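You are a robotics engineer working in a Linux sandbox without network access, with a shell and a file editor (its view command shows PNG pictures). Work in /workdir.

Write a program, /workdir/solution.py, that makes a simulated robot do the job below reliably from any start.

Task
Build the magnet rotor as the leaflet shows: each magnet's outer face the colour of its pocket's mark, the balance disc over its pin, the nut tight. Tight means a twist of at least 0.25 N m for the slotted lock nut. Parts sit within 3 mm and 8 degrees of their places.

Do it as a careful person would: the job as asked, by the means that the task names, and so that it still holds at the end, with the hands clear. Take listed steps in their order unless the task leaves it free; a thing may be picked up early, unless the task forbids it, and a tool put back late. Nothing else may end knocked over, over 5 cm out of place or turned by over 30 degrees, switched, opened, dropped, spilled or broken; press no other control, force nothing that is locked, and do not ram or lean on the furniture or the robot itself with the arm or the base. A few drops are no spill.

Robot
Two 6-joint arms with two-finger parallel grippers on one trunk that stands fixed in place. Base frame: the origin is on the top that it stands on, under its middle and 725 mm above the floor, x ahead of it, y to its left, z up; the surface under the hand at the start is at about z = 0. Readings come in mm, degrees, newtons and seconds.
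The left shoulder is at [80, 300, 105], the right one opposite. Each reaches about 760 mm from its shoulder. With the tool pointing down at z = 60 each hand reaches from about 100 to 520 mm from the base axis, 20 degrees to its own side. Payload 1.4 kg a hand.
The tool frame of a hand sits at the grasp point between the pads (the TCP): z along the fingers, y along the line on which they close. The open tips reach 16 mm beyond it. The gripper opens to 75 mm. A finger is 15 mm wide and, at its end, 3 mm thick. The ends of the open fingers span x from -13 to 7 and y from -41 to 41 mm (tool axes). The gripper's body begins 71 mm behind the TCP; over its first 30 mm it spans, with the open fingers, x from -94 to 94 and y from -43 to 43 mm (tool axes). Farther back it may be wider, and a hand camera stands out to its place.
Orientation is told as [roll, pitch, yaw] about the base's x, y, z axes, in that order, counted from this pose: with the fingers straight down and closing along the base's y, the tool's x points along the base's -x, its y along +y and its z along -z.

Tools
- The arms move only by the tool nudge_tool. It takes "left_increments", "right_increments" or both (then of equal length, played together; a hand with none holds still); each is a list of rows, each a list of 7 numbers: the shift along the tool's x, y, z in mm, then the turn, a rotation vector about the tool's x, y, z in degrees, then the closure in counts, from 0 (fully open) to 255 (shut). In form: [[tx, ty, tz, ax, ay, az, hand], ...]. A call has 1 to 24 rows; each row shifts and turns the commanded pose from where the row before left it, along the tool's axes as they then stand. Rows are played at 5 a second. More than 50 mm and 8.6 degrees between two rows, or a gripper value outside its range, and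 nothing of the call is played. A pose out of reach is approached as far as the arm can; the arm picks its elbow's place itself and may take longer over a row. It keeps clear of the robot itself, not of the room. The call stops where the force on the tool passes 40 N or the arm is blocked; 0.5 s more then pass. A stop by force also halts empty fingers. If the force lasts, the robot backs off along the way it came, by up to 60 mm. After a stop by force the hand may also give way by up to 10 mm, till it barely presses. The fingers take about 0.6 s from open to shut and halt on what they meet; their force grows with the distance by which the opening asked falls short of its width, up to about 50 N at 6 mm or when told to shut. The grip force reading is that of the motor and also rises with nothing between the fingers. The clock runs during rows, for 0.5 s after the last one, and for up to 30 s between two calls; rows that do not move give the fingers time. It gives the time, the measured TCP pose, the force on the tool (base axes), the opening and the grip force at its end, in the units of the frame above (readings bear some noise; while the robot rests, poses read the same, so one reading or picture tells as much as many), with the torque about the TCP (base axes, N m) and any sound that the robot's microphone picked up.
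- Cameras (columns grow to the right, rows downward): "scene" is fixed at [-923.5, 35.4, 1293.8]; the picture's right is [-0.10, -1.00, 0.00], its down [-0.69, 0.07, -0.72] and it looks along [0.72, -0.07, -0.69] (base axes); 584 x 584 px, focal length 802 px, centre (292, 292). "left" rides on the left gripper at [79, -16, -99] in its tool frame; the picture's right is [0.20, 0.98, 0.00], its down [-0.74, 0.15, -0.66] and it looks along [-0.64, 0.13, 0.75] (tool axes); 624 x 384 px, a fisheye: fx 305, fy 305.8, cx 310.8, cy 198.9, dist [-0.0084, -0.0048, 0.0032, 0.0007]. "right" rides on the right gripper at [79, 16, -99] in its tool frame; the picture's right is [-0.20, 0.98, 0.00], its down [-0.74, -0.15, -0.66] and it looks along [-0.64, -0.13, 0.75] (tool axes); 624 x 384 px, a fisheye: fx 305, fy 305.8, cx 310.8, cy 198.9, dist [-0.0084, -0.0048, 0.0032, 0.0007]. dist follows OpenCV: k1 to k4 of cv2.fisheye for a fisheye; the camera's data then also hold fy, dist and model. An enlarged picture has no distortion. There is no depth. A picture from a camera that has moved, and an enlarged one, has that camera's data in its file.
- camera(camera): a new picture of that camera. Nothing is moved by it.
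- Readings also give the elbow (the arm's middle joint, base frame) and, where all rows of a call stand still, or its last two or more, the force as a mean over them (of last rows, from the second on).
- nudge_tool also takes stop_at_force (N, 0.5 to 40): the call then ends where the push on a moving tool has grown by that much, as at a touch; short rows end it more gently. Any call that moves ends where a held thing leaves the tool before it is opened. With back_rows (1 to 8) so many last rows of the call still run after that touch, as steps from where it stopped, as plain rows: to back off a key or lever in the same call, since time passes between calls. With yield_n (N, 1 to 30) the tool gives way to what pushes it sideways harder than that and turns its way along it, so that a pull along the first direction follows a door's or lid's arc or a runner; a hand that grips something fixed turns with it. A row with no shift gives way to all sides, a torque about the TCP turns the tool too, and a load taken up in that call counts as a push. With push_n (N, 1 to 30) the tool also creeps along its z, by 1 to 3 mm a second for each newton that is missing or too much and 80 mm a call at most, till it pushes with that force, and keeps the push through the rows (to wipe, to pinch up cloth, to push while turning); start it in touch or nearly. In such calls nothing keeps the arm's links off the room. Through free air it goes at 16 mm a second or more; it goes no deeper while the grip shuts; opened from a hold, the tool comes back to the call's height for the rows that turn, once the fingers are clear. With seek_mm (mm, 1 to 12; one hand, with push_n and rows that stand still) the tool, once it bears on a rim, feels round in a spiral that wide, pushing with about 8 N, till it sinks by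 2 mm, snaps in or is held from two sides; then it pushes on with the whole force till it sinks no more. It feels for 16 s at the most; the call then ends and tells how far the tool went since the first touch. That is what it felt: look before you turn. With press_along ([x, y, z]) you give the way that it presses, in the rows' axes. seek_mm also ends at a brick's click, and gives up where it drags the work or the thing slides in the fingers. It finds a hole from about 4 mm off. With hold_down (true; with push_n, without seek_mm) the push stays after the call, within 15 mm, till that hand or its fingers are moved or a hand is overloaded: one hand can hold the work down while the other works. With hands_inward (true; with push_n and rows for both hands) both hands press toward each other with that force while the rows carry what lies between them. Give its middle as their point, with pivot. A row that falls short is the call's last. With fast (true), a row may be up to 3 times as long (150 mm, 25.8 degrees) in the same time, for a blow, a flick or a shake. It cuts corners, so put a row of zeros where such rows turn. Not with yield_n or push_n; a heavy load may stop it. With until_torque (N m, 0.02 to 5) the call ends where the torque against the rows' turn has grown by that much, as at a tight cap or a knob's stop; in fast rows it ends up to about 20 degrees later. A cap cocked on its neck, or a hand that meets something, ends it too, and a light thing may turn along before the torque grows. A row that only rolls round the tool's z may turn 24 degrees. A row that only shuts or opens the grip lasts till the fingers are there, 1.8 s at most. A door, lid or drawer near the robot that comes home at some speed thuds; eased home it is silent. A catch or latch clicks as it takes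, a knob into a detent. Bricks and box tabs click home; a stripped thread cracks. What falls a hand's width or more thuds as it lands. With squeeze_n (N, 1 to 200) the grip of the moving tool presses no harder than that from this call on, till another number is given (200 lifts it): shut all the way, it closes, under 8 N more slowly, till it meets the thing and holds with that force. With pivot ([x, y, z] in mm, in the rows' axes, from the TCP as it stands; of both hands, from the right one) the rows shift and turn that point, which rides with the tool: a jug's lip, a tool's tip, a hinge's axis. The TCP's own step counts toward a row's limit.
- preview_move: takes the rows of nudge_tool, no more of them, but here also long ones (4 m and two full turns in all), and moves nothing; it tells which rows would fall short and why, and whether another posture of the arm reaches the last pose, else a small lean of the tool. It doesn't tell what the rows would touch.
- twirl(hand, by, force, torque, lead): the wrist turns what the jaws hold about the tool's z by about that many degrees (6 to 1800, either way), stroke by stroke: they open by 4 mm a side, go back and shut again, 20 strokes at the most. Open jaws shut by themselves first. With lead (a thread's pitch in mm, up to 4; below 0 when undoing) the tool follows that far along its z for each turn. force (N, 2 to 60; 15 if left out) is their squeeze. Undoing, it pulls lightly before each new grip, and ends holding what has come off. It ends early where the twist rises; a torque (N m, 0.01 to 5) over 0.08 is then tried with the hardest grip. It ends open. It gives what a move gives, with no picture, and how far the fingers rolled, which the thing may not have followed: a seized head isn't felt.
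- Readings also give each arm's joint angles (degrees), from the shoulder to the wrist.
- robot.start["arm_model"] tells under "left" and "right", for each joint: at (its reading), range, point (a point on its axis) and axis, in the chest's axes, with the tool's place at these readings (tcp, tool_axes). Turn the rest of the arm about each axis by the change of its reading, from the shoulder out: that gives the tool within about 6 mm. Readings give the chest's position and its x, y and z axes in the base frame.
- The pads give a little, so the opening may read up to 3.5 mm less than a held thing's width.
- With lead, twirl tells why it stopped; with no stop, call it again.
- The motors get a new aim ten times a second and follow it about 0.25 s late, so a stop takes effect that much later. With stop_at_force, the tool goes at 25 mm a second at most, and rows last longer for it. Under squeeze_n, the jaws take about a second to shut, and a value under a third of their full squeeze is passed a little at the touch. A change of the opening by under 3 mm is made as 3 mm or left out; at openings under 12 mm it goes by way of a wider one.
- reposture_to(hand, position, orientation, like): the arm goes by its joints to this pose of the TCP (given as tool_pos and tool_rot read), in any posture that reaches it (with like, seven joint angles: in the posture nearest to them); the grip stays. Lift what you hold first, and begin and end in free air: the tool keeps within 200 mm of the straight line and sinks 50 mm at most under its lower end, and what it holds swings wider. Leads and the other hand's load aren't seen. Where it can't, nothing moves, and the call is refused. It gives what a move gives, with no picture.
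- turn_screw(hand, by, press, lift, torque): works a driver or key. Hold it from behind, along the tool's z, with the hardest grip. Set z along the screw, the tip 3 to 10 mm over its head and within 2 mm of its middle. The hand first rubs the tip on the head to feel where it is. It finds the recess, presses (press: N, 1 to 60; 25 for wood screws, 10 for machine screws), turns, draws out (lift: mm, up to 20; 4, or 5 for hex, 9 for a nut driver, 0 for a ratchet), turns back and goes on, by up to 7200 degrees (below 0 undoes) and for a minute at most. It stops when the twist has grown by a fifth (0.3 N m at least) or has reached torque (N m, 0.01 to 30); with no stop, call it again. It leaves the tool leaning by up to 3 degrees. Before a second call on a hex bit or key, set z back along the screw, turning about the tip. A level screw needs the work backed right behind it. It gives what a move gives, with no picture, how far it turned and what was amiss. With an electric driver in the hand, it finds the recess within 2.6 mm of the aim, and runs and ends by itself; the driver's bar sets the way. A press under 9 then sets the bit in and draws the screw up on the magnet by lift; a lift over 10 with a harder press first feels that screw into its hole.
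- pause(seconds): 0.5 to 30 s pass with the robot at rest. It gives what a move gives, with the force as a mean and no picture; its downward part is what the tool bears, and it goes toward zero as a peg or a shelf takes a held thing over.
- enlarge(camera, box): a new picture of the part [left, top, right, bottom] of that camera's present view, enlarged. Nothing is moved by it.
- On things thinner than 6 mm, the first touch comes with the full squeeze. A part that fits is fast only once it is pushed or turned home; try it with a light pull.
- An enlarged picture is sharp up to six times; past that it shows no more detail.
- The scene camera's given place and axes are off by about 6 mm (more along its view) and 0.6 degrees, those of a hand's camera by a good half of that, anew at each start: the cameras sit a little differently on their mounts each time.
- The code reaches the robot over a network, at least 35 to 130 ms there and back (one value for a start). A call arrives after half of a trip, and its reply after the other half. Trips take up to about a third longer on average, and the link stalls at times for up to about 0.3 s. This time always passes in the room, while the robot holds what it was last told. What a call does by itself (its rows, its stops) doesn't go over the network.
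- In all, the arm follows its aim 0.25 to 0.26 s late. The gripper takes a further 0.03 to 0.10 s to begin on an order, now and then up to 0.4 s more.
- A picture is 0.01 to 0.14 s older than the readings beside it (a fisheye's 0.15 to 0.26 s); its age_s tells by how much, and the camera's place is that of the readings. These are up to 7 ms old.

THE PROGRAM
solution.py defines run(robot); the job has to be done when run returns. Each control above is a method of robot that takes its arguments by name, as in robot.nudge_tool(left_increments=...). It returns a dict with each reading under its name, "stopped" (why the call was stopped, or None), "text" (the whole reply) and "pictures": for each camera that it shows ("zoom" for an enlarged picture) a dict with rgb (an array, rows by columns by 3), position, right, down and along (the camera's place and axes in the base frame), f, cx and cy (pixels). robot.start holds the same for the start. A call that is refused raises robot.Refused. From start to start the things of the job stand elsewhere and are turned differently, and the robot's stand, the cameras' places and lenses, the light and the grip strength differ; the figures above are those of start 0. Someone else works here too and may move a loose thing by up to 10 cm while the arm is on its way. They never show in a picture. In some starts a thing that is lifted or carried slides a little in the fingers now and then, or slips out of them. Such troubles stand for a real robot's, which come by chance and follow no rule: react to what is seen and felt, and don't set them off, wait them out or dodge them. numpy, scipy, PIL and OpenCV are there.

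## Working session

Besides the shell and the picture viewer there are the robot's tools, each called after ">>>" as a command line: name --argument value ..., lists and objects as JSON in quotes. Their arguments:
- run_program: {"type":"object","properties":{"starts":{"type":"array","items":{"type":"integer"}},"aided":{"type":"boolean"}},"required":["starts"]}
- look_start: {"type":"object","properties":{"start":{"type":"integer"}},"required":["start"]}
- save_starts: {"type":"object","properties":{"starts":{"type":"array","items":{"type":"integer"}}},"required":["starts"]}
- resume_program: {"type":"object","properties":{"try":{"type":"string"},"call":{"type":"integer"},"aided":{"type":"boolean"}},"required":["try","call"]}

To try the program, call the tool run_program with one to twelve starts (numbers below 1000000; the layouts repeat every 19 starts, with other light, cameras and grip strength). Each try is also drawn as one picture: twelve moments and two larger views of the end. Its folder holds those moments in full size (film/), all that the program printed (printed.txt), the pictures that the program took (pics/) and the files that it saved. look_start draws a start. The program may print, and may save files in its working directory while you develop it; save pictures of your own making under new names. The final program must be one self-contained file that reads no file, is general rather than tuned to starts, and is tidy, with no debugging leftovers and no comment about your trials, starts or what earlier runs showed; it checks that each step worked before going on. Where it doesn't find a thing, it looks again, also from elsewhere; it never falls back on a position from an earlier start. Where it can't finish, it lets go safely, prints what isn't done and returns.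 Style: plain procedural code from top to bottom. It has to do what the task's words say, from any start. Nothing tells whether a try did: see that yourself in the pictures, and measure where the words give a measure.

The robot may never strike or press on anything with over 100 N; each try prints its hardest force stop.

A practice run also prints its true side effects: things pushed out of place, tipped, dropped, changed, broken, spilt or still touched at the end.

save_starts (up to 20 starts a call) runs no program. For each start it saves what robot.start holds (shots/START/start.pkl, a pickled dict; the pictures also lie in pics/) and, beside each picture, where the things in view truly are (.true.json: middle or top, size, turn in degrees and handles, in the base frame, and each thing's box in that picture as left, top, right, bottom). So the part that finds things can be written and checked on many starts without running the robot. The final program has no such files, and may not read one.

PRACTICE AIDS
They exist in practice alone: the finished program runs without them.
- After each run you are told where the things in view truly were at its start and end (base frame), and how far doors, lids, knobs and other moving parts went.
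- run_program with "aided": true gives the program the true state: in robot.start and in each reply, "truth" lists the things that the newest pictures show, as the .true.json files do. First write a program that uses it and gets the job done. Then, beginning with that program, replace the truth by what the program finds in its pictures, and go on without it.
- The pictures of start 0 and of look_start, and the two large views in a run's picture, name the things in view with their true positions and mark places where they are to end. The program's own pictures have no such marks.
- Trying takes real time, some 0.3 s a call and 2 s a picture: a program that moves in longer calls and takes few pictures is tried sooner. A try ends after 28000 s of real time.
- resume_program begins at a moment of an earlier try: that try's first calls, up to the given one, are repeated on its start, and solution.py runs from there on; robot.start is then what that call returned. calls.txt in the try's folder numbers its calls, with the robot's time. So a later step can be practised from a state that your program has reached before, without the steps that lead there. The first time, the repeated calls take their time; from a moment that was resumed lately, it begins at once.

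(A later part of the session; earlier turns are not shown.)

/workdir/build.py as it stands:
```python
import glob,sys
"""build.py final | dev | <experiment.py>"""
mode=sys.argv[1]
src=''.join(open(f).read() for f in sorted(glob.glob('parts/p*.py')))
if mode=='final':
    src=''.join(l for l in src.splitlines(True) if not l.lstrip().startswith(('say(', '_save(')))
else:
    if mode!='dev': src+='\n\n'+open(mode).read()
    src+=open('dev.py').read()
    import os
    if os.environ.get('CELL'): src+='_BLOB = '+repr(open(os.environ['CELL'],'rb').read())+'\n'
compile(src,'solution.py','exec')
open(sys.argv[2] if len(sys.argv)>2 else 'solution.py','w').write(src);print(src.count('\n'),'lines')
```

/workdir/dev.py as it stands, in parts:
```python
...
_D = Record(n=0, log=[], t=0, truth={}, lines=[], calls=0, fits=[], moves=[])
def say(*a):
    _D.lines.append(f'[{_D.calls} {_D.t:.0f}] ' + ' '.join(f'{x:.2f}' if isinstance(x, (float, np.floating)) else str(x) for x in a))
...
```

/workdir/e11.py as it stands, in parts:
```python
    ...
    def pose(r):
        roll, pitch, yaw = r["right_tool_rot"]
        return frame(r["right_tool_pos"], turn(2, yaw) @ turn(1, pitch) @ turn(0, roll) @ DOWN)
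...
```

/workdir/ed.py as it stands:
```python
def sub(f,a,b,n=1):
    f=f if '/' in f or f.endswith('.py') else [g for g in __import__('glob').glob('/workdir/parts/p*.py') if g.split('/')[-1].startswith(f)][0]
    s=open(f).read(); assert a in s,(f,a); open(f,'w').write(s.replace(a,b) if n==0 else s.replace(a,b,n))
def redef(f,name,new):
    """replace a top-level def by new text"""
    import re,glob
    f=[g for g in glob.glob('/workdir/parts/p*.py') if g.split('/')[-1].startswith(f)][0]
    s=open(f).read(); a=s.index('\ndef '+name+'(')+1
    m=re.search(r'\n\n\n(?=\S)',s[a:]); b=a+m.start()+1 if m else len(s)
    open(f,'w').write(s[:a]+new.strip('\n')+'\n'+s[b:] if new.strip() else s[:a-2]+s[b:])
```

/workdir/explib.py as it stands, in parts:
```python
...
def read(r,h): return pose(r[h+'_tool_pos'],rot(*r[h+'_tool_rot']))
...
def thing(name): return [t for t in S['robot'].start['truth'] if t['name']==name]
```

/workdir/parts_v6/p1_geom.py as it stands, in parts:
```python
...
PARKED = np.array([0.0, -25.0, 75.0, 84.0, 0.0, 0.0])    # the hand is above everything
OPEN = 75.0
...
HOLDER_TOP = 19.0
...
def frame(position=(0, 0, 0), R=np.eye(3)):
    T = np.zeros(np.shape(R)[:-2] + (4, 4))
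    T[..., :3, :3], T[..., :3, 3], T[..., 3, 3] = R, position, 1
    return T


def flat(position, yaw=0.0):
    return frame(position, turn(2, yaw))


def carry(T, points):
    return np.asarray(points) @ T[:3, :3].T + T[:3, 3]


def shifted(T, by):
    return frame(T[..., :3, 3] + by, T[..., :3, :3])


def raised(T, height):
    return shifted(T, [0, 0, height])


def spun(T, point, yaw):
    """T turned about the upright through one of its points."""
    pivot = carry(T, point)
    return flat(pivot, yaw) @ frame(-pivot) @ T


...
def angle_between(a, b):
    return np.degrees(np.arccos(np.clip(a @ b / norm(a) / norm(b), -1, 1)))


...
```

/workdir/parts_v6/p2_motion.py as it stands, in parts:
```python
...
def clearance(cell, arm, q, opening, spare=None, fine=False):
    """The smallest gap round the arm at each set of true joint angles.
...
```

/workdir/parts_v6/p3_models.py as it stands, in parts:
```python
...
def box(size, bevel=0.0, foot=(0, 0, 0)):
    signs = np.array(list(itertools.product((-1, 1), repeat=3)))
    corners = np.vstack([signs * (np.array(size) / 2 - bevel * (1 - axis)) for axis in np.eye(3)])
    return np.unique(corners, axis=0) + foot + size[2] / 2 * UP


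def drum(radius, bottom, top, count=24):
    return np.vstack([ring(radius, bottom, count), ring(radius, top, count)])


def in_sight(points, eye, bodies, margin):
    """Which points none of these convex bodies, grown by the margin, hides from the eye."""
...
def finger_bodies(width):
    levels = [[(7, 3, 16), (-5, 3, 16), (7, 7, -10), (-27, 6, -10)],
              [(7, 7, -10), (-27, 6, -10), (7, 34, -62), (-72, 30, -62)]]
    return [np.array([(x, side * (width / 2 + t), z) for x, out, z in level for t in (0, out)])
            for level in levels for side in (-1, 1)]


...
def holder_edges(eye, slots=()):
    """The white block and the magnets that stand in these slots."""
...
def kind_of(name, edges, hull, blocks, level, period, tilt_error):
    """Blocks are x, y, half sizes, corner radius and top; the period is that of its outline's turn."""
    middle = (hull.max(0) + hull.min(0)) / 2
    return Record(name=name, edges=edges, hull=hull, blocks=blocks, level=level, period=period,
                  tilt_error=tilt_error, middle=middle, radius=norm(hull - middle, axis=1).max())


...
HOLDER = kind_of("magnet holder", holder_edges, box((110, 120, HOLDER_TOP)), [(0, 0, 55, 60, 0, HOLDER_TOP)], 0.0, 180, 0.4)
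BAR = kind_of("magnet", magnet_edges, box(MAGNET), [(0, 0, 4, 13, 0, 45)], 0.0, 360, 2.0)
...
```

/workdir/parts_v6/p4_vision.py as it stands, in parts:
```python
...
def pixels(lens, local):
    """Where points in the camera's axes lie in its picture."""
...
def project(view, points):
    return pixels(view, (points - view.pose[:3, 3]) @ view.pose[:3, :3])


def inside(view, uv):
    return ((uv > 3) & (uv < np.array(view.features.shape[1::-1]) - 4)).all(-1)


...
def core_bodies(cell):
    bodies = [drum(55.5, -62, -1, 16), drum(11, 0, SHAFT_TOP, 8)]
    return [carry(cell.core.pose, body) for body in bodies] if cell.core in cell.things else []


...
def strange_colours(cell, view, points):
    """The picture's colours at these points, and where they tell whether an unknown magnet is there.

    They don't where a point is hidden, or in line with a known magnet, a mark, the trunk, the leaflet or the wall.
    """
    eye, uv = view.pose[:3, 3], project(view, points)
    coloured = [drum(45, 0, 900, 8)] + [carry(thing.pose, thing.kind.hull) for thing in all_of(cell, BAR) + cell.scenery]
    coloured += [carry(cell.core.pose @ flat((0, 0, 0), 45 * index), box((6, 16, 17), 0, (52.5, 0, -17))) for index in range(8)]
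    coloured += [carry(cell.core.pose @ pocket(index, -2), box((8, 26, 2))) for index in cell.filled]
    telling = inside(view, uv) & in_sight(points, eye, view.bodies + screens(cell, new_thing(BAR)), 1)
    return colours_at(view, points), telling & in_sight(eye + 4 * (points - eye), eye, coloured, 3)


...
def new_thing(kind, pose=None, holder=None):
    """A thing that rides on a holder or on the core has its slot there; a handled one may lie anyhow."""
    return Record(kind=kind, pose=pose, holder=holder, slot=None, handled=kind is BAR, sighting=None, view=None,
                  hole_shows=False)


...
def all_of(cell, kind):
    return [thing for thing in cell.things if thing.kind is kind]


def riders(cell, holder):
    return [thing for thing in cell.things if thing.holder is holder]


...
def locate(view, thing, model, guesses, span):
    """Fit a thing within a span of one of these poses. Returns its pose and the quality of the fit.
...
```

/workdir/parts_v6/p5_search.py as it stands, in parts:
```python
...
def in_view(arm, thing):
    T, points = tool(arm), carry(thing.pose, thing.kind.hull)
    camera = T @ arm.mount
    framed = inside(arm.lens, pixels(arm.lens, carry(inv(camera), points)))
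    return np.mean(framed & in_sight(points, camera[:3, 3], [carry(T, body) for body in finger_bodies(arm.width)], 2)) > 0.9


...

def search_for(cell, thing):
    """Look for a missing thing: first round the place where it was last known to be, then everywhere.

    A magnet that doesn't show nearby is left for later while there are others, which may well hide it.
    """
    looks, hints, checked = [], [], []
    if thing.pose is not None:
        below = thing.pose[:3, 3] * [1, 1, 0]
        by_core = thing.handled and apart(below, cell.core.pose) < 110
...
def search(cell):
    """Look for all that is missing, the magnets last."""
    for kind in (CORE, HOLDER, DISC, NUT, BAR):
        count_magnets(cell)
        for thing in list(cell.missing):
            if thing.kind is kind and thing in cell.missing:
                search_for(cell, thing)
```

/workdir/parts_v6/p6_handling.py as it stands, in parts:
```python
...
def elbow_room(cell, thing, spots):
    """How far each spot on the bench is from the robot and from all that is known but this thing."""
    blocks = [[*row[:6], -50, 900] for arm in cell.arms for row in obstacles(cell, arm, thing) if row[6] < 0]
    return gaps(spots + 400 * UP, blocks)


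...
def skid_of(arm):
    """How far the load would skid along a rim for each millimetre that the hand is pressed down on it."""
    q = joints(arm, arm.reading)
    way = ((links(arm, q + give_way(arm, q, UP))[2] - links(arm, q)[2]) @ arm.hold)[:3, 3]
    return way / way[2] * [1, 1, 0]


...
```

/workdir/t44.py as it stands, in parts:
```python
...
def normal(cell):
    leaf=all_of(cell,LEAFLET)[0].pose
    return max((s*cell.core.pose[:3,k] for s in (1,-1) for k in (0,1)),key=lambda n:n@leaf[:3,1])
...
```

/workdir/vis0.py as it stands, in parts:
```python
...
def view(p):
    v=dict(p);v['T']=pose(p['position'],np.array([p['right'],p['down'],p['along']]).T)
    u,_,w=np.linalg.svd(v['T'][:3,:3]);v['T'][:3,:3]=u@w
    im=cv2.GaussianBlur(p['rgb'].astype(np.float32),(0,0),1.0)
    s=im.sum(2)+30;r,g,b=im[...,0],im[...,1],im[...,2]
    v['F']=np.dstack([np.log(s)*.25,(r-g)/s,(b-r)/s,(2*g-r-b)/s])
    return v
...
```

```bash
cd /workdir && python build.py final tmp/final.py && awk 'length>120{print FILENAME": "FNR": "length}' tmp/final.py | wc -l; awk 'length>120{print FNR": "length": "$0}' tmp/final.py; cat > lint.py <<'E'
import ast,re,collections
src=open('tmp/final.py').read();t=ast.parse(src)
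words=collections.Counter(re.findall(r'[A-Za-z_]\w*',src))
for n in t.body:
    names=[n.name] if isinstance(n,(ast.FunctionDef,ast.ClassDef)) else [x.id for x in ast.walk(n) if isinstance(x,ast.Name) and isinstance(x.ctx,ast.Store)] if isinstance(n,ast.Assign) else [a.asname or a.name for a in n.names] if isinstance(n,(ast.Import,ast.ImportFrom)) else []
    for x in names:
        if words[x]<2: print('unused',x)
    if isinstance(n,ast.FunctionDef):
        st={x.id for x in ast.walk(n) if isinstance(x,ast.Name) and isinstance(x.ctx,ast.Store)}|{a.arg for f in ast.walk(n) if isinstance(f,ast.arguments) for a in f.args}
        ld={x.id for x in ast.walk(n) if isinstance(x,ast.Name) and isinstance(x.ctx,ast.Load)}
        if st-ld-{'_'}: print(n.name,'unused local',st-ld-{'_'})
import builtins
top={n.name for n in t.body if isinstance(n,(ast.FunctionDef,ast.ClassDef))}|{x.id for n in t.body if isinstance(n,ast.Assign) for x in ast.walk(n) if isinstance(x,ast.Name) and isinstance(x.ctx,ast.Store)}|{a.asname or a.name for n in t.body if isinstance(n,(ast.Import,ast.ImportFrom)) for a in n.names}|set(dir(builtins))
for n in t.body:
    if isinstance(n,ast.FunctionDef):
        st={x.id for x in ast.walk(n) if isinstance(x,ast.Name) and isinstance(x.ctx,ast.Store)}|{a.arg for f in ast.walk(n) if isinstance(f,ast.arguments) for a in f.args+[f.vararg,f.kwarg] if a}|{f.name for f in ast.walk(n) if isinstance(f,(ast.FunctionDef,ast.ExceptHandler))}
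        bad={x.id for x in ast.walk(n) if isinstance(x,ast.Name)}-st-top
        if bad: print(n.name,'UNDEFINED',bad)
        sh={x for x in st&(top-set(dir(builtins))) if x!=n.name}
        if sh: print(n.name,'shadows',sh)
kw={k.arg for c in ast.walk(t) if isinstance(c,ast.Call) and getattr(c.func,'id','')=='Record' for k in c.keywords if k.arg}|{x.attr for x in ast.walk(t) if isinstance(x,ast.Attribute) and isinstance(x.ctx,ast.Store)}
print('attrs never read',kw-{x.attr for x in ast.walk(t) if isinstance(x,ast.Attribute) and isinstance(x.ctx,ast.Load)})
E
python lint.py
```

```text
2151 lines
16
637: 124: HOLDER = kind_of("magnet holder", holder_edges, box((110, 120, HOLDER_TOP)), [(0, 0, 55, 60, 0, HOLDER_TOP)], 0.0, 180, 0.4)
642: 121: LEAFLET = kind_of("leaflet", None, np.array([(x, y, z) for x in (-210, 210) for y, z in ((-96, 0), (57, 265), (96, 0))]),
722: 124:     return core_bodies(cell) + [carry(raised(other.pose, -2 * (other.kind is HOLDER)), other.kind.hull) for other in others]
840: 121:     coloured = [drum(45, 0, 900, 8)] + [carry(thing.pose, thing.kind.hull) for thing in all_of(cell, BAR) + cell.scenery]
841: 128:     coloured += [carry(cell.core.pose @ flat((0, 0, 0), 45 * index), box((6, 16, 17), 0, (52.5, 0, -17))) for index in range(8)]
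870: 128:     poses = frame(cell.chance.choice(space[votes >= min(2, votes.max())], 1500), Rotation.random(1500, cell.chance).as_matrix())
872: 122:         steps = cell.chance.normal(0, scatter, (len(poses), 10, 6)) * np.repeat([4, 14], 3) * (np.arange(10) > 0)[:, None]
1219: 123:     """A holder's outline is nearly square, so its magnets decide how it stands. Returns its pose and the fit's quality."""
1225: 122:     return locate(view, holder, lambda eye: holder_edges(eye, slots), [spun(T, (0, 0, 0), yaw) for yaw in (-4, 0, 4)], 12)
1262: 121:         cell.missing.append(new_thing(BAR, min(all_of(cell, HOLDER), key=lambda holder: len(riders(cell, holder))).pose))
1360: 122:     q = np.array([[inward * swing, *PARKED[1:4], 30 * side, -108 * side] for side in (1, -1) for swing in swings[::side]])
1411: 124:     return np.mean(framed & in_sight(points, camera[:3, 3], [carry(T, body) for body in finger_bodies(arm.width)], 2)) > 0.9
1469: 125:     """A way to grip a thing from above: the tool's pose in the thing's frame, the grip's width and the opening before it."""
1540: 121:     """The same on the bench, where a grip counts for less if it has been tried in vain or gives no view of the thing."""
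1741: 124:         end, room = shifted(thing.pose, (spot - middle) * [1, 1, 0]), elbow_room(cell, thing, np.linspace(middle, spot, 13))
1842: 122:         aim = -1.4 * skid_of(arm) @ (cell.core.pose @ mouth)[:3, :3] + cell.chance.normal(0, 0.3 * attempt, 3) * [1, 1, 0]
unused angle_between
painted unused local {'eye'}
calibrate_camera unused local {'eye'}
step_pose shadows {'step'}
ring shadows {'z'}
links shadows {'swing'}
joints shadows {'swing'}
hand_spheres shadows {'z', 'x'}
blocks_of shadows {'y', 'x'}
obstacles shadows {'z', 'y', 'x'}
gaps shadows {'z', 'y', 'x'}
play shadows {'step'}
circle shadows {'z'}
in_sight shadows {'enter'}
finger_edges shadows {'z', 'x'}
finger_bodies shadows {'z', 'x'}
magnet_edges shadows {'z'}
sample shadows {'grid'}
close_up shadows {'step'}
visible_edges shadows {'sight'}
painted shadows {'y', 'x'}
fit_colours shadows {'sight'}
pin_detail shadows {'z'}
calibrate_camera shadows {'z', 'x'}
measure_load shadows {'step'}
lookouts shadows {'swing'}
find_leaflet shadows {'step', 'y', 'x'}
find_wall shadows {'step'}
drag shadows {'step'}
feel_round shadows {'step'}
persist shadows {'step'}
run shadows {'step'}
attrs never read {'q', 'side'}
```

```bash
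cd /workdir && cat > tmp/edit16.py <<'E'
import sys;sys.path.insert(0,'/workdir')
from ed import *
import re,glob
def rename(f,fn,a,b):
    g=[g for g in glob.glob('/workdir/parts/p*.py') if g.split('/')[-1].startswith(f)][0]
    s=open(g).read(); i=s.index('\ndef '+fn+'(')+1
    m=re.search(r'\n\n\n(?=\S)',s[i:]); j=i+m.start()+1 if m else len(s)
    open(g,'w').write(s[:i]+re.sub(r'\b'+a+r'\b',b,s[i:j])+s[j:])
rename('p1','links','swing','slew');rename('p1','joints','swing','slew')
rename('p3','in_sight','enter','entry');rename('p4','sample','grid','places')
rename('p4','visible_edges','sight','to_eye');rename('p4','fit_colours','sight','to_eye')
redef('p5','lookouts','''
def lookouts(cell, arm, slews):
    """Joint readings high above the bench with the camera looking down."""
    inward = -np.sign(arm.foot[1])
    q = np.array([[inward * slew, *PARKED[1:4], 30 * side, -108 * side] for side in (1, -1) for slew in slews[::side]])
    return q[clearance(cell, arm, q, OPEN) > 30]
''')
rename('p5','search_for','swings','slews')
redef('p1','angle_between','')
s=open('dev.py').read()
s=s.replace("def say(*a):","def angle_between(a, b): return np.degrees(np.arccos(np.clip(a @ b / norm(a) / norm(b), -1, 1)))\ndef say(*a):",1);open('dev.py','w').write(s)
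sub('p3','''HOLDER = kind_of("magnet holder", holder_edges, box((110, 120, HOLDER_TOP)), [(0, 0, 55, 60, 0, HOLDER_TOP)], 0.0, 180, 0.4)''',
'''HOLDER = kind_of("magnet holder", holder_edges, box((110, 120, HOLDER_TOP)), [(0, 0, 55, 60, 0, HOLDER_TOP)],
                 0.0, 180, 0.4)''')
sub('p3','''LEAFLET = kind_of("leaflet", None, np.array([(x, y, z) for x in (-210, 210) for y, z in ((-96, 0), (57, 265), (96, 0))]),
''','''LEAFLET = kind_of("leaflet", None,
                  np.array([(x, y, z) for x in (-210, 210) for y, z in ((-96, 0), (57, 265), (96, 0))]),
''')
sub('p4','''    return core_bodies(cell) + [carry(raised(other.pose, -2 * (other.kind is HOLDER)), other.kind.hull) for other in others]''',
'''    bodies = [carry(raised(other.pose, -2 * (other.kind is HOLDER)), other.kind.hull) for other in others]
    return core_bodies(cell) + bodies''')
sub('p4','''    eye, uv = view.pose[:3, 3], project(view, points)
    coloured = [drum(45, 0, 900, 8)] + [carry(thing.pose, thing.kind.hull) for thing in all_of(cell, BAR) + cell.scenery]
    coloured += [carry(cell.core.pose @ flat((0, 0, 0), 45 * index), box((6, 16, 17), 0, (52.5, 0, -17))) for index in range(8)]
''','''    eye, uv = view.pose[:3, 3], project(view, points)
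    trunk, mark = drum(45, 0, 900, 8), box((6, 16, 17), 0, (52.5, 0, -17))
    coloured = [trunk] + [carry(thing.pose, thing.kind.hull) for thing in all_of(cell, BAR) + cell.scenery]
    coloured += [carry(cell.core.pose @ flat((0, 0, 0), 45 * index), mark) for index in range(8)]
''')
sub('p4','''    poses = frame(cell.chance.choice(space[votes >= min(2, votes.max())], 1500), Rotation.random(1500, cell.chance).as_matrix())
''','''    likely = cell.chance.choice(space[votes >= min(2, votes.max())], 1500)
    poses = frame(likely, Rotation.random(len(likely), cell.chance).as_matrix())
''')
sub('p4','''        steps = cell.chance.normal(0, scatter, (len(poses), 10, 6)) * np.repeat([4, 14], 3) * (np.arange(10) > 0)[:, None]
''','''        steps = cell.chance.normal(0, scatter, (len(poses), 10, 6)) * np.repeat([4, 14], 3)
        steps[:, 0] = 0
''')
sub('p5','''"""A holder's outline is nearly square, so its magnets decide how it stands. Returns its pose and the fit's quality."""''','''"""A holder is nearly square, so its magnets decide how it stands. Returns its pose and the fit's quality."""''')
sub('p5','''    return locate(view, holder, lambda eye: holder_edges(eye, slots), [spun(T, (0, 0, 0), yaw) for yaw in (-4, 0, 4)], 12)''',
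'''    guesses = [spun(T, (0, 0, 0), yaw) for yaw in (-4, 0, 4)]
    return locate(view, holder, lambda eye: holder_edges(eye, slots), guesses, 12)''')
sub('p5','''        cell.missing.append(new_thing(BAR, min(all_of(cell, HOLDER), key=lambda holder: len(riders(cell, holder))).pose))''',
'''        emptier = min(all_of(cell, HOLDER), key=lambda holder: len(riders(cell, holder)))
        cell.missing.append(new_thing(BAR, emptier.pose))''')
sub('p5','''    camera = T @ arm.mount
    framed = inside(arm.lens, pixels(arm.lens, carry(inv(camera), points)))
    return np.mean(framed & in_sight(points, camera[:3, 3], [carry(T, body) for body in finger_bodies(arm.width)], 2)) > 0.9''',
'''    camera, fingers = T @ arm.mount, [carry(T, body) for body in finger_bodies(arm.width)]
    framed = inside(arm.lens, pixels(arm.lens, carry(inv(camera), points)))
    return np.mean(framed & in_sight(points, camera[:3, 3], fingers, 2)) > 0.9''')
sub('p6','''"""A way to grip a thing from above: the tool's pose in the thing's frame, the grip's width and the opening before it."""''','''"""A way to grip a thing from above: the tool's pose in the thing's frame, the width gripped and the opening."""''')
sub('p6','''"""The same on the bench, where a grip counts for less if it has been tried in vain or gives no view of the thing."""''','''"""The same on the bench, where a grip counts for less if it has been tried in vain or gives no view."""''')
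sub('p6','''        end, room = shifted(thing.pose, (spot - middle) * [1, 1, 0]), elbow_room(cell, thing, np.linspace(middle, spot, 13))
''','''        end = shifted(thing.pose, (spot - middle) * [1, 1, 0])
        room = elbow_room(cell, thing, np.linspace(middle, spot, 13))
''')
sub('p6','''        aim = -1.4 * skid_of(arm) @ (cell.core.pose @ mouth)[:3, :3] + cell.chance.normal(0, 0.3 * attempt, 3) * [1, 1, 0]
''','''        aim = -1.4 * skid_of(arm) @ (cell.core.pose @ mouth)[:3, :3]
        aim += cell.chance.normal(0, 0.3 * attempt, 3) * [1, 1, 0]
''')
E
python tmp/edit16.py && python build.py final tmp/final.py && awk 'length>120{print FNR": "length": "$0}' tmp/final.py; python lint.py | grep -v "shadows {'[xyzs]" ; sed -n '/^def wrap/,/^def ring/p' tmp/final.py; python build.py dev
```

```text
2157 lines
painted unused local {'eye'}
calibrate_camera unused local {'eye'}
attrs never read {'side', 'q'}
def wrap(degrees):
    return (degrees + 180) % 360 - 180


def apart(a, b):
    """Distance on the bench between two points or poses."""
    a, b = (p[:2, 3] if np.ndim(p) == 2 else np.asarray(p)[:2] for p in (a, b))
    return norm(a - b)


def ring(radius, z, count, start=0.0):
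2275 lines
```

>>> run_program --starts '[300,301,302,303,304,305,306,307,308,309,310,311]'

```text
start 300: the program ran to its end; ended at 808 s after 512 calls; force stops 0; side effects: none; picture: runs/042_start300/film.png
truly, at the start (base frame, mm): rotor magnet middle [96.0, -86.0, 27.0], turned -31.0 degrees; rotor magnet middle [129.0, -31.0, 27.0], turned 149.0 degrees; rotor magnet middle [137.0, -111.0, 27.0], turned -31.0 degrees; rotor magnet middle [170.0, -56.0, 27.0], turned -31.0 degrees; rotor magnet middle [346.0, -328.0, 27.0], turned 163.0 degrees; rotor magnet middle [364.0, -267.0, 27.0], turned -17.0 degrees; rotor magnet middle [392.0, -342.0, 27.0], turned -17.0 degrees; rotor magnet middle [410.0, -281.0, 27.0], turned 163.0 degrees; balance disc middle [194.0, 165.0, 9.0], turned -107.0 degrees; slotted lock nut middle [523.0, -240.0, 7.0], turned -39.0 degrees; magnet holder middle [378.0, -305.0, 10.0], turned -17.0 degrees; rotor core middle [297.0, -127.0, 84.0], turned -45.0 degrees; leaflet middle [539.0, 87.0, 133.0], turned -43.0 degrees; magnet holder middle [133.0, -71.0, 10.0], turned -31.0 degrees
truly, at the end (base frame, mm): rotor magnet middle [329.0, -98.0, 76.0], turned 42.0 degrees; rotor magnet middle [326.0, -160.0, 76.0], turned -47.0 degrees; rotor magnet middle [264.0, -157.0, 76.0], turned -139.0 degrees; rotor magnet middle [299.0, -83.0, 76.0], turned -94.0 degrees; rotor magnet middle [341.0, -130.0, 76.0], turned 177.0 degrees; rotor magnet middle [295.0, -171.0, 76.0], turned 87.0 degrees; rotor magnet middle [253.0, -125.0, 76.0], turned -3.0 degrees; rotor magnet middle [268.0, -95.0, 76.0], turned 132.0 degrees; balance disc middle [297.0, -128.0, 108.0], turned -48.0 degrees; slotted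 lock nut middle [297.0, -127.0, 124.0], turned -11.0 degrees; magnet holder middle [378.0, -305.0, 10.0], turned -17.0 degrees; rotor core middle [297.0, -127.0, 84.0], turned -48.0 degrees
The rotor is built.

start 301: the program ran to its end; ended at 824 s after 514 calls; force stops 0; side effects: none; picture: runs/042_start301/film.png
truly, at the start (base frame, mm): rotor magnet middle [267.0, -120.0, 27.0], turned -19.0 degrees; rotor magnet middle [288.0, -59.0, 27.0], turned 161.0 degrees; rotor magnet middle [313.0, -135.0, 27.0], turned -19.0 degrees; rotor magnet middle [334.0, -75.0, 27.0], turned -19.0 degrees; rotor magnet middle [498.0, -368.0, 27.0], turned 159.0 degrees; rotor magnet middle [521.0, -308.0, 27.0], turned -21.0 degrees; rotor magnet middle [543.0, -385.0, 27.0], turned -21.0 degrees; rotor magnet middle [566.0, -325.0, 27.0], turned 159.0 degrees; balance disc middle [191.0, 121.0, 9.0], turned -142.0 degrees; slotted lock nut middle [266.0, -394.0, 7.0], turned 150.0 degrees; rotor core middle [403.0, -233.0, 84.0], turned -45.0 degrees; magnet holder middle [532.0, -346.0, 10.0], turned -21.0 degrees; magnet holder middle [300.0, -97.0, 10.0], turned -19.0 degrees; leaflet middle [597.0, -7.0, 133.0], turned -62.0 degrees
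truly, at the end (base frame, mm): rotor magnet middle [373.0, -201.0, 76.0], turned 131.0 degrees; rotor magnet middle [370.0, -264.0, 76.0], turned -137.0 degrees; rotor magnet middle [435.0, -204.0, 76.0], turned 42.0 degrees; rotor magnet middle [405.0, -190.0, 76.0], turned -93.0 degrees; rotor magnet middle [400.0, -278.0, 76.0], turned 87.0 degrees; rotor magnet middle [432.0, -266.0, 76.0], turned -48.0 degrees; rotor magnet middle [359.0, -231.0, 76.0], turned -4.0 degrees; rotor magnet middle [446.0, -236.0, 76.0], turned 177.0 degrees; balance disc middle [403.0, -233.0, 108.0], turned -50.0 degrees; slotted lock nut middle [403.0, -234.0, 124.0], turned 163.0 degrees; rotor core middle [403.0, -234.0, 84.0], turned -48.0 degrees
The rotor is built.

start 302: the program ran to its end; ended at 1176 s after 755 calls; force stops 0; side effects: none; picture: runs/042_start302/film.png
truly, at the start (base frame, mm): rotor magnet middle [472.0, 304.0, 27.0], turned -108.0 degrees; rotor magnet middle [533.0, 284.0, 27.0], turned 72.0 degrees; rotor magnet middle [457.0, 258.0, 27.0], turned -108.0 degrees; rotor magnet middle [518.0, 238.0, 27.0], turned -108.0 degrees; rotor magnet middle [250.0, 42.0, 27.0], turned 36.0 degrees; rotor magnet middle [288.0, -10.0, 27.0], turned -144.0 degrees; rotor magnet middle [212.0, 13.0, 27.0], turned -144.0 degrees; rotor magnet middle [250.0, -38.0, 27.0], turned 36.0 degrees; balance disc middle [578.0, 456.0, 9.0], turned 79.0 degrees; slotted lock nut middle [103.0, -1.0, 7.0], turned -164.0 degrees; rotor core middle [332.0, 163.0, 84.0], turned -135.0 degrees; magnet holder middle [495.0, 271.0, 10.0], turned -108.0 degrees; oil seal middle [224.0, -371.0, 8.0], turned -21.0 degrees; oil seal middle [280.0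, -427.0, 8.0], turned 62.0 degrees; oil seal middle [170.0, -425.0, 8.0], turned 145.0 degrees; rotor bench stock tray middle [198.0, -453.0, 23.0], turned -135.0 degrees
truly, at the end (base frame, mm): rotor magnet middle [303.0, 195.0, 76.0], turned 133.0 degrees; rotor magnet middle [334.0, 207.0, 76.0], turned -93.0 degrees; rotor magnet middle [288.0, 165.0, 76.0], turned -1.0 degrees; rotor magnet middle [376.0, 160.0, 76.0], turned 177.0 degrees; rotor magnet middle [365.0, 192.0, 76.0], turned 41.0 degrees; rotor magnet middle [300.0, 133.0, 76.0], turned -138.0 degrees; rotor magnet middle [330.0, 119.0, 76.0], turned 88.0 degrees; rotor magnet middle [362.0, 130.0, 76.0], turned -48.0 degrees; balance disc middle [332.0, 163.0, 108.0], turned -138.0 degrees; slotted lock nut middle [332.0, 163.0, 124.0], turned -108.0 degrees; rotor bench stock tray middle [198.0, -453.0, 23.0], turned -135.0 degrees; oil seal middle [170.0, -425.0, 8.0], turned 145.0 degrees; oil seal middle [224.0, -371.0, 8.0], turned -21.0 degrees; oil seal middle [226.0, -480.0, 8.0], turned -132.0 degrees; oil seal middle [280.0, -427.0, 8.0], turned 62.0 degrees; oil seal middle [116.0, -478.0, 8.0], turned -49.0 degrees
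Setback: the magnet does not go in.
The rotor is built.

start 303: the program ran to its end; ended at 1027 s after 627 calls; force stops 0; side effects: none; picture: runs/042_start303/film.png
truly, at the start (base frame, mm): rotor magnet middle [514.0, 123.0, 27.0], turned -156.0 degrees; rotor magnet middle [539.0, 65.0, 27.0], turned 24.0 degrees; rotor magnet middle [470.0, 104.0, 27.0], turned -156.0 degrees; rotor magnet middle [495.0, 46.0, 27.0], turned -156.0 degrees; rotor magnet middle [203.0, 81.0, 27.0], turned 9.0 degrees; rotor magnet middle [213.0, 18.0, 27.0], turned -171.0 degrees; rotor magnet middle [156.0, 73.0, 27.0], turned -171.0 degrees; rotor magnet middle [166.0, 10.0, 27.0], turned 9.0 degrees; balance disc middle [677.0, 10.0, 9.0], turned 92.0 degrees; slotted lock nut middle [84.0, -81.0, 7.0], turned -85.0 degrees; leaflet middle [470.0, -320.0, 133.0], turned -161.0 degrees; rotor core middle [350.0, -20.0, 84.0], turned 180.0 degrees; magnet holder middle [504.0, 84.0, 10.0], turned -156.0 degrees; magnet holder middle [184.0, 45.0, 10.0], turned -171.0 degrees
truly, at the end (base frame, mm): rotor magnet middle [352.0, 24.0, 76.0], turned 88.0 degrees; rotor magnet middle [394.0, -22.0, 76.0], turned -3.0 degrees; rotor magnet middle [382.0, 9.0, 76.0], turned -138.0 degrees; rotor magnet middle [348.0, -64.0, 76.0], turned -93.0 degrees; rotor magnet middle [317.0, -50.0, 76.0], turned 42.0 degrees; rotor magnet middle [306.0, -17.0, 76.0], turned 177.0 degrees; rotor magnet middle [380.0, -53.0, 76.0], turned 132.0 degrees; rotor magnet middle [321.0, 13.0, 76.0], turned -47.0 degrees; balance disc middle [350.0, -20.0, 108.0], turned 179.0 degrees; slotted lock nut middle [350.0, -20.0, 124.0], turned -102.0 degrees;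 leaflet middle [470.0, -320.0, 133.0], turned -161.0 degrees
Setback: the balance disc is not where it was.
Setback: the balance disc slipped out of the fingers.
Setback: the balance disc does not show on the shaft.
Setback: no arm can handle the balance disc where it is.
The rotor is built.

start 304: the program ran to its end; ended at 807 s after 502 calls; force stops 0; side effects: none; picture: runs/042_start304/film.png
truly, at the start (base frame, mm): rotor magnet middle [220.0, 29.0, 27.0], turned -63.0 degrees; rotor magnet middle [278.0, 57.0, 27.0], turned 117.0 degrees; rotor magnet middle [299.0, 14.0, 27.0], turned -63.0 degrees; rotor magnet middle [455.0, -235.0, 27.0], turned 128.0 degrees; rotor magnet middle [506.0, -196.0, 27.0], turned -52.0 degrees; rotor magnet middle [485.0, -273.0, 27.0], turned -52.0 degrees; rotor magnet middle [535.0, -234.0, 27.0], turned 128.0 degrees; balance disc middle [108.0, 112.0, 9.0], turned -24.0 degrees; slotted lock nut middle [534.0, -491.0, 7.0], turned 102.0 degrees; rotor core middle [332.0, -163.0, 84.0], turned -45.0 degrees; magnet holder middle [495.0, -234.0, 10.0], turned -52.0 degrees; leaflet middle [507.0, 100.0, 133.0], turned -37.0 degrees; magnet holder middle [260.0, 22.0, 10.0], turned -63.0 degrees
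truly, at the end (base frame, mm): rotor magnet middle [365.0, -133.0, 76.0], turned 43.0 degrees; rotor magnet middle [303.0, -130.0, 76.0], turned 132.0 degrees; rotor magnet middle [362.0, -195.0, 76.0], turned -49.0 degrees; rotor magnet middle [300.0, -193.0, 76.0], turned -138.0 degrees; rotor magnet middle [376.0, -165.0, 76.0], turned 178.0 degrees; rotor magnet middle [330.0, -207.0, 76.0], turned 88.0 degrees; rotor magnet middle [288.0, -160.0, 76.0], turned -3.0 degrees; rotor magnet middle [335.0, -119.0, 76.0], turned -92.0 degrees; balance disc middle [332.0, -163.0, 108.0], turned -47.0 degrees; slotted lock nut middle [332.0, -163.0, 124.0], turned 132.0 degrees; rotor core middle [332.0, -163.0, 84.0], turned -48.0 degrees
The rotor is built.

start 305: the program ran to its end; ended at 886 s after 542 calls; force stops 0; side effects: none; picture: runs/042_start305/film.png
truly, at the start (base frame, mm): rotor magnet middle [156.0, -82.0, 27.0], turned -56.0 degrees; rotor magnet middle [209.0, -46.0, 27.0], turned 124.0 degrees; rotor magnet middle [183.0, -122.0, 27.0], turned -56.0 degrees; rotor magnet middle [236.0, -86.0, 27.0], turned -56.0 degrees; rotor magnet middle [456.0, -286.0, 27.0], turned 140.0 degrees; rotor magnet middle [497.0, -236.0, 27.0], turned -40.0 degrees; rotor magnet middle [493.0, -316.0, 27.0], turned -40.0 degrees; rotor magnet middle [534.0, -267.0, 27.0], turned 140.0 degrees; balance disc middle [171.0, 77.0, 9.0], turned 135.0 degrees; magnet holder middle [495.0, -276.0, 10.0], turned -40.0 degrees; rotor core middle [332.0, -163.0, 84.0], turned -45.0 degrees; magnet holder middle [196.0, -84.0, 10.0], turned -56.0 degrees; leaflet middle [517.0, 0.0, 133.0], turned -51.0 degrees
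truly, at the end (base frame, mm): rotor magnet middle [365.0, -133.0, 76.0], turned 42.0 degrees; rotor magnet middle [334.0, -119.0, 76.0], turned -92.0 degrees; rotor magnet middle [376.0, -166.0, 76.0], turned 177.0 degrees; rotor magnet middle [362.0, -195.0, 76.0], turned -47.0 degrees; rotor magnet middle [299.0, -193.0, 76.0], turned -139.0 degrees; rotor magnet middle [330.0, -207.0, 76.0], turned 87.0 degrees; rotor magnet middle [288.0, -161.0, 76.0], turned -3.0 degrees; rotor magnet middle [302.0, -130.0, 76.0], turned 131.0 degrees; balance disc middle [332.0, -163.0, 108.0], turned -49.0 degrees; slotted lock nut middle [332.0, -163.0, 124.0], turned 31.0 degrees; rotor core middle [332.0, -163.0, 84.0], turned -48.0 degrees
The rotor is built.

start 306: the program ran to its end; ended at 861 s after 507 calls; force stops 0; side effects: none; picture: runs/042_start306/film.png
truly, at the start (base frame, mm): rotor magnet middle [218.0, -5.0, 27.0], turned -36.0 degrees; rotor magnet middle [256.0, 47.0, 27.0], turned 144.0 degrees; rotor magnet middle [257.0, -33.0, 27.0], turned -36.0 degrees; rotor magnet middle [295.0, 19.0, 27.0], turned -36.0 degrees; rotor magnet middle [413.0, -253.0, 27.0], turned 122.0 degrees; rotor magnet middle [467.0, -218.0, 27.0], turned -58.0 degrees; rotor magnet middle [439.0, -293.0, 27.0], turned -58.0 degrees; rotor magnet middle [493.0, -259.0, 27.0], turned 122.0 degrees; balance disc middle [106.0, 86.0, 9.0], turned -40.0 degrees; slotted lock nut middle [648.0, -248.0, 7.0], turned 61.0 degrees; magnet holder middle [453.0, -256.0, 10.0], turned -58.0 degrees; rotor core middle [332.0, -163.0, 84.0], turned -45.0 degrees; leaflet middle [540.0, 114.0, 133.0], turned -51.0 degrees; magnet holder middle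 [256.0, 7.0, 10.0], turned -36.0 degrees
truly, at the end (base frame, mm): rotor magnet middle [365.0, -134.0, 76.0], turned 42.0 degrees; rotor magnet middle [334.0, -119.0, 76.0], turned -93.0 degrees; rotor magnet middle [376.0, -165.0, 76.0], turned 177.0 degrees; rotor magnet middle [362.0, -196.0, 76.0], turned -47.0 degrees; rotor magnet middle [330.0, -207.0, 76.0], turned 88.0 degrees; rotor magnet middle [303.0, -130.0, 76.0], turned 132.0 degrees; rotor magnet middle [289.0, -160.0, 76.0], turned -3.0 degrees; rotor magnet middle [300.0, -192.0, 76.0], turned -138.0 degrees; balance disc middle [332.0, -163.0, 108.0], turned -48.0 degrees; slotted lock nut middle [332.0, -163.0, 124.0], turned 95.0 degrees; rotor core middle [332.0, -163.0, 84.0], turned -48.0 degrees; magnet holder middle [453.0, -256.0, 10.0], turned -58.0 degrees
Setback: the balance disc is not where it was.
Setback: the balance disc lies otherwise than thought.
The rotor is built.

start 307: the program ran to its end; ended at 922 s after 574 calls; force stops 0; side effects: none; picture: runs/042_start307/film.png
truly, at the start (base frame, mm): rotor magnet middle [524.0, 146.0, 27.0], turned -158.0 degrees; rotor magnet middle [548.0, 87.0, 27.0], turned 22.0 degrees; rotor magnet middle [479.0, 129.0, 27.0], turned -158.0 degrees; rotor magnet middle [503.0, 69.0, 27.0], turned -158.0 degrees; rotor magnet middle [174.0, 30.0, 27.0], turned -4.0 degrees; rotor magnet middle [169.0, -34.0, 27.0], turned 176.0 degrees; rotor magnet middle [126.0, 33.0, 27.0], turned 176.0 degrees; rotor magnet middle [122.0, -31.0, 27.0], turned -4.0 degrees; balance disc middle [694.0, -142.0, 9.0], turned 165.0 degrees; slotted lock nut middle [155.0, -166.0, 7.0], turned -18.0 degrees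; leaflet middle [436.0, -365.0, 133.0], turned -174.0 degrees; rotor core middle [350.0, -20.0, 84.0], turned 180.0 degrees; magnet holder middle [513.0, 108.0, 10.0], turned -158.0 degrees; magnet holder middle [148.0, -1.0, 10.0], turned 176.0 degrees
truly, at the end (base frame, mm): rotor magnet middle [306.0, -18.0, 76.0], turned 177.0 degrees; rotor magnet middle [321.0, 12.0, 76.0], turned -48.0 degrees; rotor magnet middle [352.0, 24.0, 76.0], turned 87.0 degrees; rotor magnet middle [383.0, 9.0, 76.0], turned -138.0 degrees; rotor magnet middle [348.0, -64.0, 76.0], turned -93.0 degrees; rotor magnet middle [318.0, -50.0, 76.0], turned 42.0 degrees; rotor magnet middle [379.0, -53.0, 76.0], turned 132.0 degrees; rotor magnet middle [394.0, -22.0, 76.0], turned -3.0 degrees; balance disc middle [350.0, -20.0, 108.0], turned 177.0 degrees; slotted lock nut middle [350.0, -20.0, 124.0], turned -36.0 degrees; leaflet middle [436.0, -365.0, 133.0], turned -174.0 degrees
Setback: the fingers did not close on the magnet.
The rotor is built.

start 308: the program ran to its end; ended at 908 s after 528 calls; force stops 0; side effects: none; picture: runs/042_start308/film.png
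truly, at the start (base frame, mm): rotor magnet middle [216.0, -32.0, 27.0], turned -49.0 degrees; rotor magnet middle [264.0, 9.0, 27.0], turned 131.0 degrees; rotor magnet middle [247.0, -69.0, 27.0], turned -49.0 degrees; rotor magnet middle [296.0, -27.0, 27.0], turned -49.0 degrees; rotor magnet middle [513.0, -283.0, 27.0], turned 171.0 degrees; rotor magnet middle [522.0, -220.0, 27.0], turned -9.0 degrees; rotor magnet middle [560.0, -290.0, 27.0], turned -9.0 degrees; rotor magnet middle [570.0, -227.0, 27.0], turned 171.0 degrees; balance disc middle [131.0, 135.0, 9.0], turned -23.0 degrees; slotted lock nut middle [471.0, -457.0, 7.0], turned -1.0 degrees; rotor core middle [368.0, -198.0, 84.0], turned -45.0 degrees; magnet holder middle [541.0, -255.0, 10.0], turned -9.0 degrees; leaflet middle [531.0, 83.0, 133.0], turned -56.0 degrees; magnet holder middle [256.0, -30.0, 10.0], turned -49.0 degrees
truly, at the end (base frame, mm): rotor magnet middle [338.0, -165.0, 76.0], turned 133.0 degrees; rotor magnet middle [366.0, -242.0, 76.0], turned 87.0 degrees; rotor magnet middle [397.0, -230.0, 76.0], turned -48.0 degrees; rotor magnet middle [335.0, -227.0, 76.0], turned -139.0 degrees; rotor magnet middle [400.0, -168.0, 76.0], turned 42.0 degrees; rotor magnet middle [370.0, -154.0, 76.0], turned -92.0 degrees; rotor magnet middle [324.0, -196.0, 76.0], turned -3.0 degrees; rotor magnet middle [411.0, -200.0, 76.0], turned 177.0 degrees; balance disc middle [367.0, -198.0, 108.0], turned -48.0 degrees; slotted lock nut middle [368.0, -198.0, 124.0], turned 26.0 degrees; rotor core middle [368.0, -198.0, 84.0], turned -48.0 degrees
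Setback: the magnet slipped out of the fingers.
The rotor is built.

start 309: the program ran to its end; ended at 887 s after 518 calls; force stops 0; side effects: none; picture: runs/042_start309/film.png
truly, at the start (base frame, mm): rotor magnet middle [203.0, -150.0, 27.0], turned -12.0 degrees; rotor magnet middle [216.0, -87.0, 27.0], turned 168.0 degrees; rotor magnet middle [250.0, -159.0, 27.0], turned -12.0 degrees; rotor magnet middle [263.0, -97.0, 27.0], turned -12.0 degrees; rotor magnet middle [534.0, -299.0, 27.0], turned 115.0 degrees; rotor magnet middle [592.0, -272.0, 27.0], turned -65.0 degrees; rotor magnet middle [554.0, -342.0, 27.0], turned -65.0 degrees; rotor magnet middle [612.0, -315.0, 27.0], turned 115.0 degrees; balance disc middle [148.0, 63.0, 9.0], turned 82.0 degrees; slotted lock nut middle [504.0, -403.0, 7.0], turned 71.0 degrees; leaflet middle [539.0, 49.0, 133.0], turned -44.0 degrees; rotor core middle [403.0, -233.0, 84.0], turned -45.0 degrees; magnet holder middle [233.0, -123.0, 10.0], turned -12.0 degrees
truly, at the end (base frame, mm): rotor magnet middle [436.0, -204.0, 76.0], turned 42.0 degrees; rotor magnet middle [371.0, -263.0, 76.0], turned -138.0 degrees; rotor magnet middle [359.0, -231.0, 76.0], turned -3.0 degrees; rotor magnet middle [374.0, -200.0, 76.0], turned 132.0 degrees; rotor magnet middle [447.0, -235.0, 76.0], turned 176.0 degrees; rotor magnet middle [405.0, -190.0, 76.0], turned -92.0 degrees; rotor magnet middle [401.0, -277.0, 76.0], turned 87.0 degrees; balance disc middle [403.0, -234.0, 108.0], turned -47.0 degrees; slotted lock nut middle [403.0, -233.0, 123.0], turned 98.0 degrees; rotor core middle [403.0, -233.0, 84.0], turned -48.0 degrees
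Setback: the balance disc is not where it was.
The rotor is built.

start 310: the program ran to its end; ended at 791 s after 464 calls; force stops 0; side effects: none; picture: runs/042_start310/film.png
truly, at the start (base frame, mm): rotor magnet middle [118.0, -29.0, 27.0], turned -74.0 degrees; rotor magnet middle [180.0, -12.0, 27.0], turned 106.0 degrees; rotor magnet middle [131.0, -75.0, 27.0], turned -74.0 degrees; rotor magnet middle [193.0, -58.0, 27.0], turned -74.0 degrees; rotor magnet middle [392.0, -306.0, 27.0], turned 116.0 degrees; rotor magnet middle [449.0, -277.0, 27.0], turned -64.0 degrees; rotor magnet middle [414.0, -349.0, 27.0], turned -64.0 degrees; rotor magnet middle [471.0, -320.0, 27.0], turned 116.0 degrees; balance disc middle [150.0, 173.0, 9.0], turned 43.0 degrees; slotted lock nut middle [490.0, -414.0, 7.0], turned 98.0 degrees; magnet holder middle [431.0, -313.0, 10.0], turned -64.0 degrees; rotor core middle [297.0, -198.0, 84.0], turned -45.0 degrees; leaflet middle [444.0, -16.0, 133.0], turned -36.0 degrees; magnet holder middle [156.0, -43.0, 10.0], turned -74.0 degrees; oil seal middle [830.0, -307.0, 8.0], turned 69.0 degrees
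truly, at the end (base frame, mm): rotor magnet middle [267.0, -166.0, 76.0], turned 132.0 degrees; rotor magnet middle [299.0, -154.0, 76.0], turned -94.0 degrees; rotor magnet middle [330.0, -169.0, 76.0], turned 42.0 degrees; rotor magnet middle [326.0, -230.0, 76.0], turned -48.0 degrees; rotor magnet middle [294.0, -242.0, 76.0], turned 87.0 degrees; rotor magnet middle [265.0, -228.0, 76.0], turned -138.0 degrees; rotor magnet middle [253.0, -196.0, 76.0], turned -3.0 degrees; rotor magnet middle [341.0, -200.0, 76.0], turned 178.0 degrees; balance disc middle [297.0, -198.0, 108.0], turned -48.0 degrees; slotted lock nut middle [297.0, -198.0, 124.0], turned 121.0 degrees; rotor core middle [297.0, -198.0, 84.0], turned -48.0 degrees; magnet holder middle [432.0, -315.0, 10.0], turned -65.0 degrees
Setback: the balance disc is not where it was.
The rotor is built.

start 311: the program ran to its end; ended at 804 s after 437 calls; force stops 0; side effects: none; picture: runs/042_start311/film.png
truly, at the start (base frame, mm): rotor magnet middle [244.0, -7.0, 27.0], turned -107.0 degrees; rotor magnet middle [306.0, -26.0, 27.0], turned 73.0 degrees; rotor magnet middle [230.0, -53.0, 27.0], turned -107.0 degrees; rotor magnet middle [292.0, -72.0, 27.0], turned -107.0 degrees; rotor magnet middle [208.0, -327.0, 27.0], turned 76.0 degrees; rotor magnet middle [270.0, -342.0, 27.0], turned -104.0 degrees; rotor magnet middle [197.0, -374.0, 27.0], turned -104.0 degrees; rotor magnet middle [259.0, -389.0, 27.0], turned 76.0 degrees; balance disc middle [258.0, 204.0, 9.0], turned -57.0 degrees; slotted lock nut middle [137.0, -252.0, 7.0], turned 103.0 degrees; rotor core middle [270.0, -200.0, 84.0], turned -90.0 degrees; magnet holder middle [233.0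, -358.0, 10.0], turned -104.0 degrees; leaflet middle [547.0, -126.0, 133.0], turned -97.0 degrees; magnet holder middle [268.0, -39.0, 10.0], turned -107.0 degrees; oil seal middle [571.0, -654.0, 8.0], turned 24.0 degrees
truly, at the end (base frame, mm): rotor magnet middle [268.0, -244.0, 76.0], turned -93.0 degrees; rotor magnet middle [237.0, -229.0, 76.0], turned 42.0 degrees; rotor magnet middle [302.0, -171.0, 76.0], turned -138.0 degrees; rotor magnet middle [240.0, -167.0, 76.0], turned -48.0 degrees; rotor magnet middle [314.0, -202.0, 76.0], turned -3.0 degrees; rotor magnet middle [300.0, -232.0, 76.0], turned 131.0 degrees; rotor magnet middle [272.0, -156.0, 76.0], turned 87.0 degrees; rotor magnet middle [226.0, -198.0, 76.0], turned 177.0 degrees; balance disc middle [270.0, -200.0, 108.0], turned -93.0 degrees; slotted lock nut middle [270.0, -200.0, 124.0], turned 146.0 degrees; magnet holder middle [233.0, -358.0, 10.0], turned -104.0 degrees; rotor core middle [270.0, -200.0, 84.0], turned -93.0 degrees
Setback: the magnet slipped out of the fingers.
The rotor is built.
```

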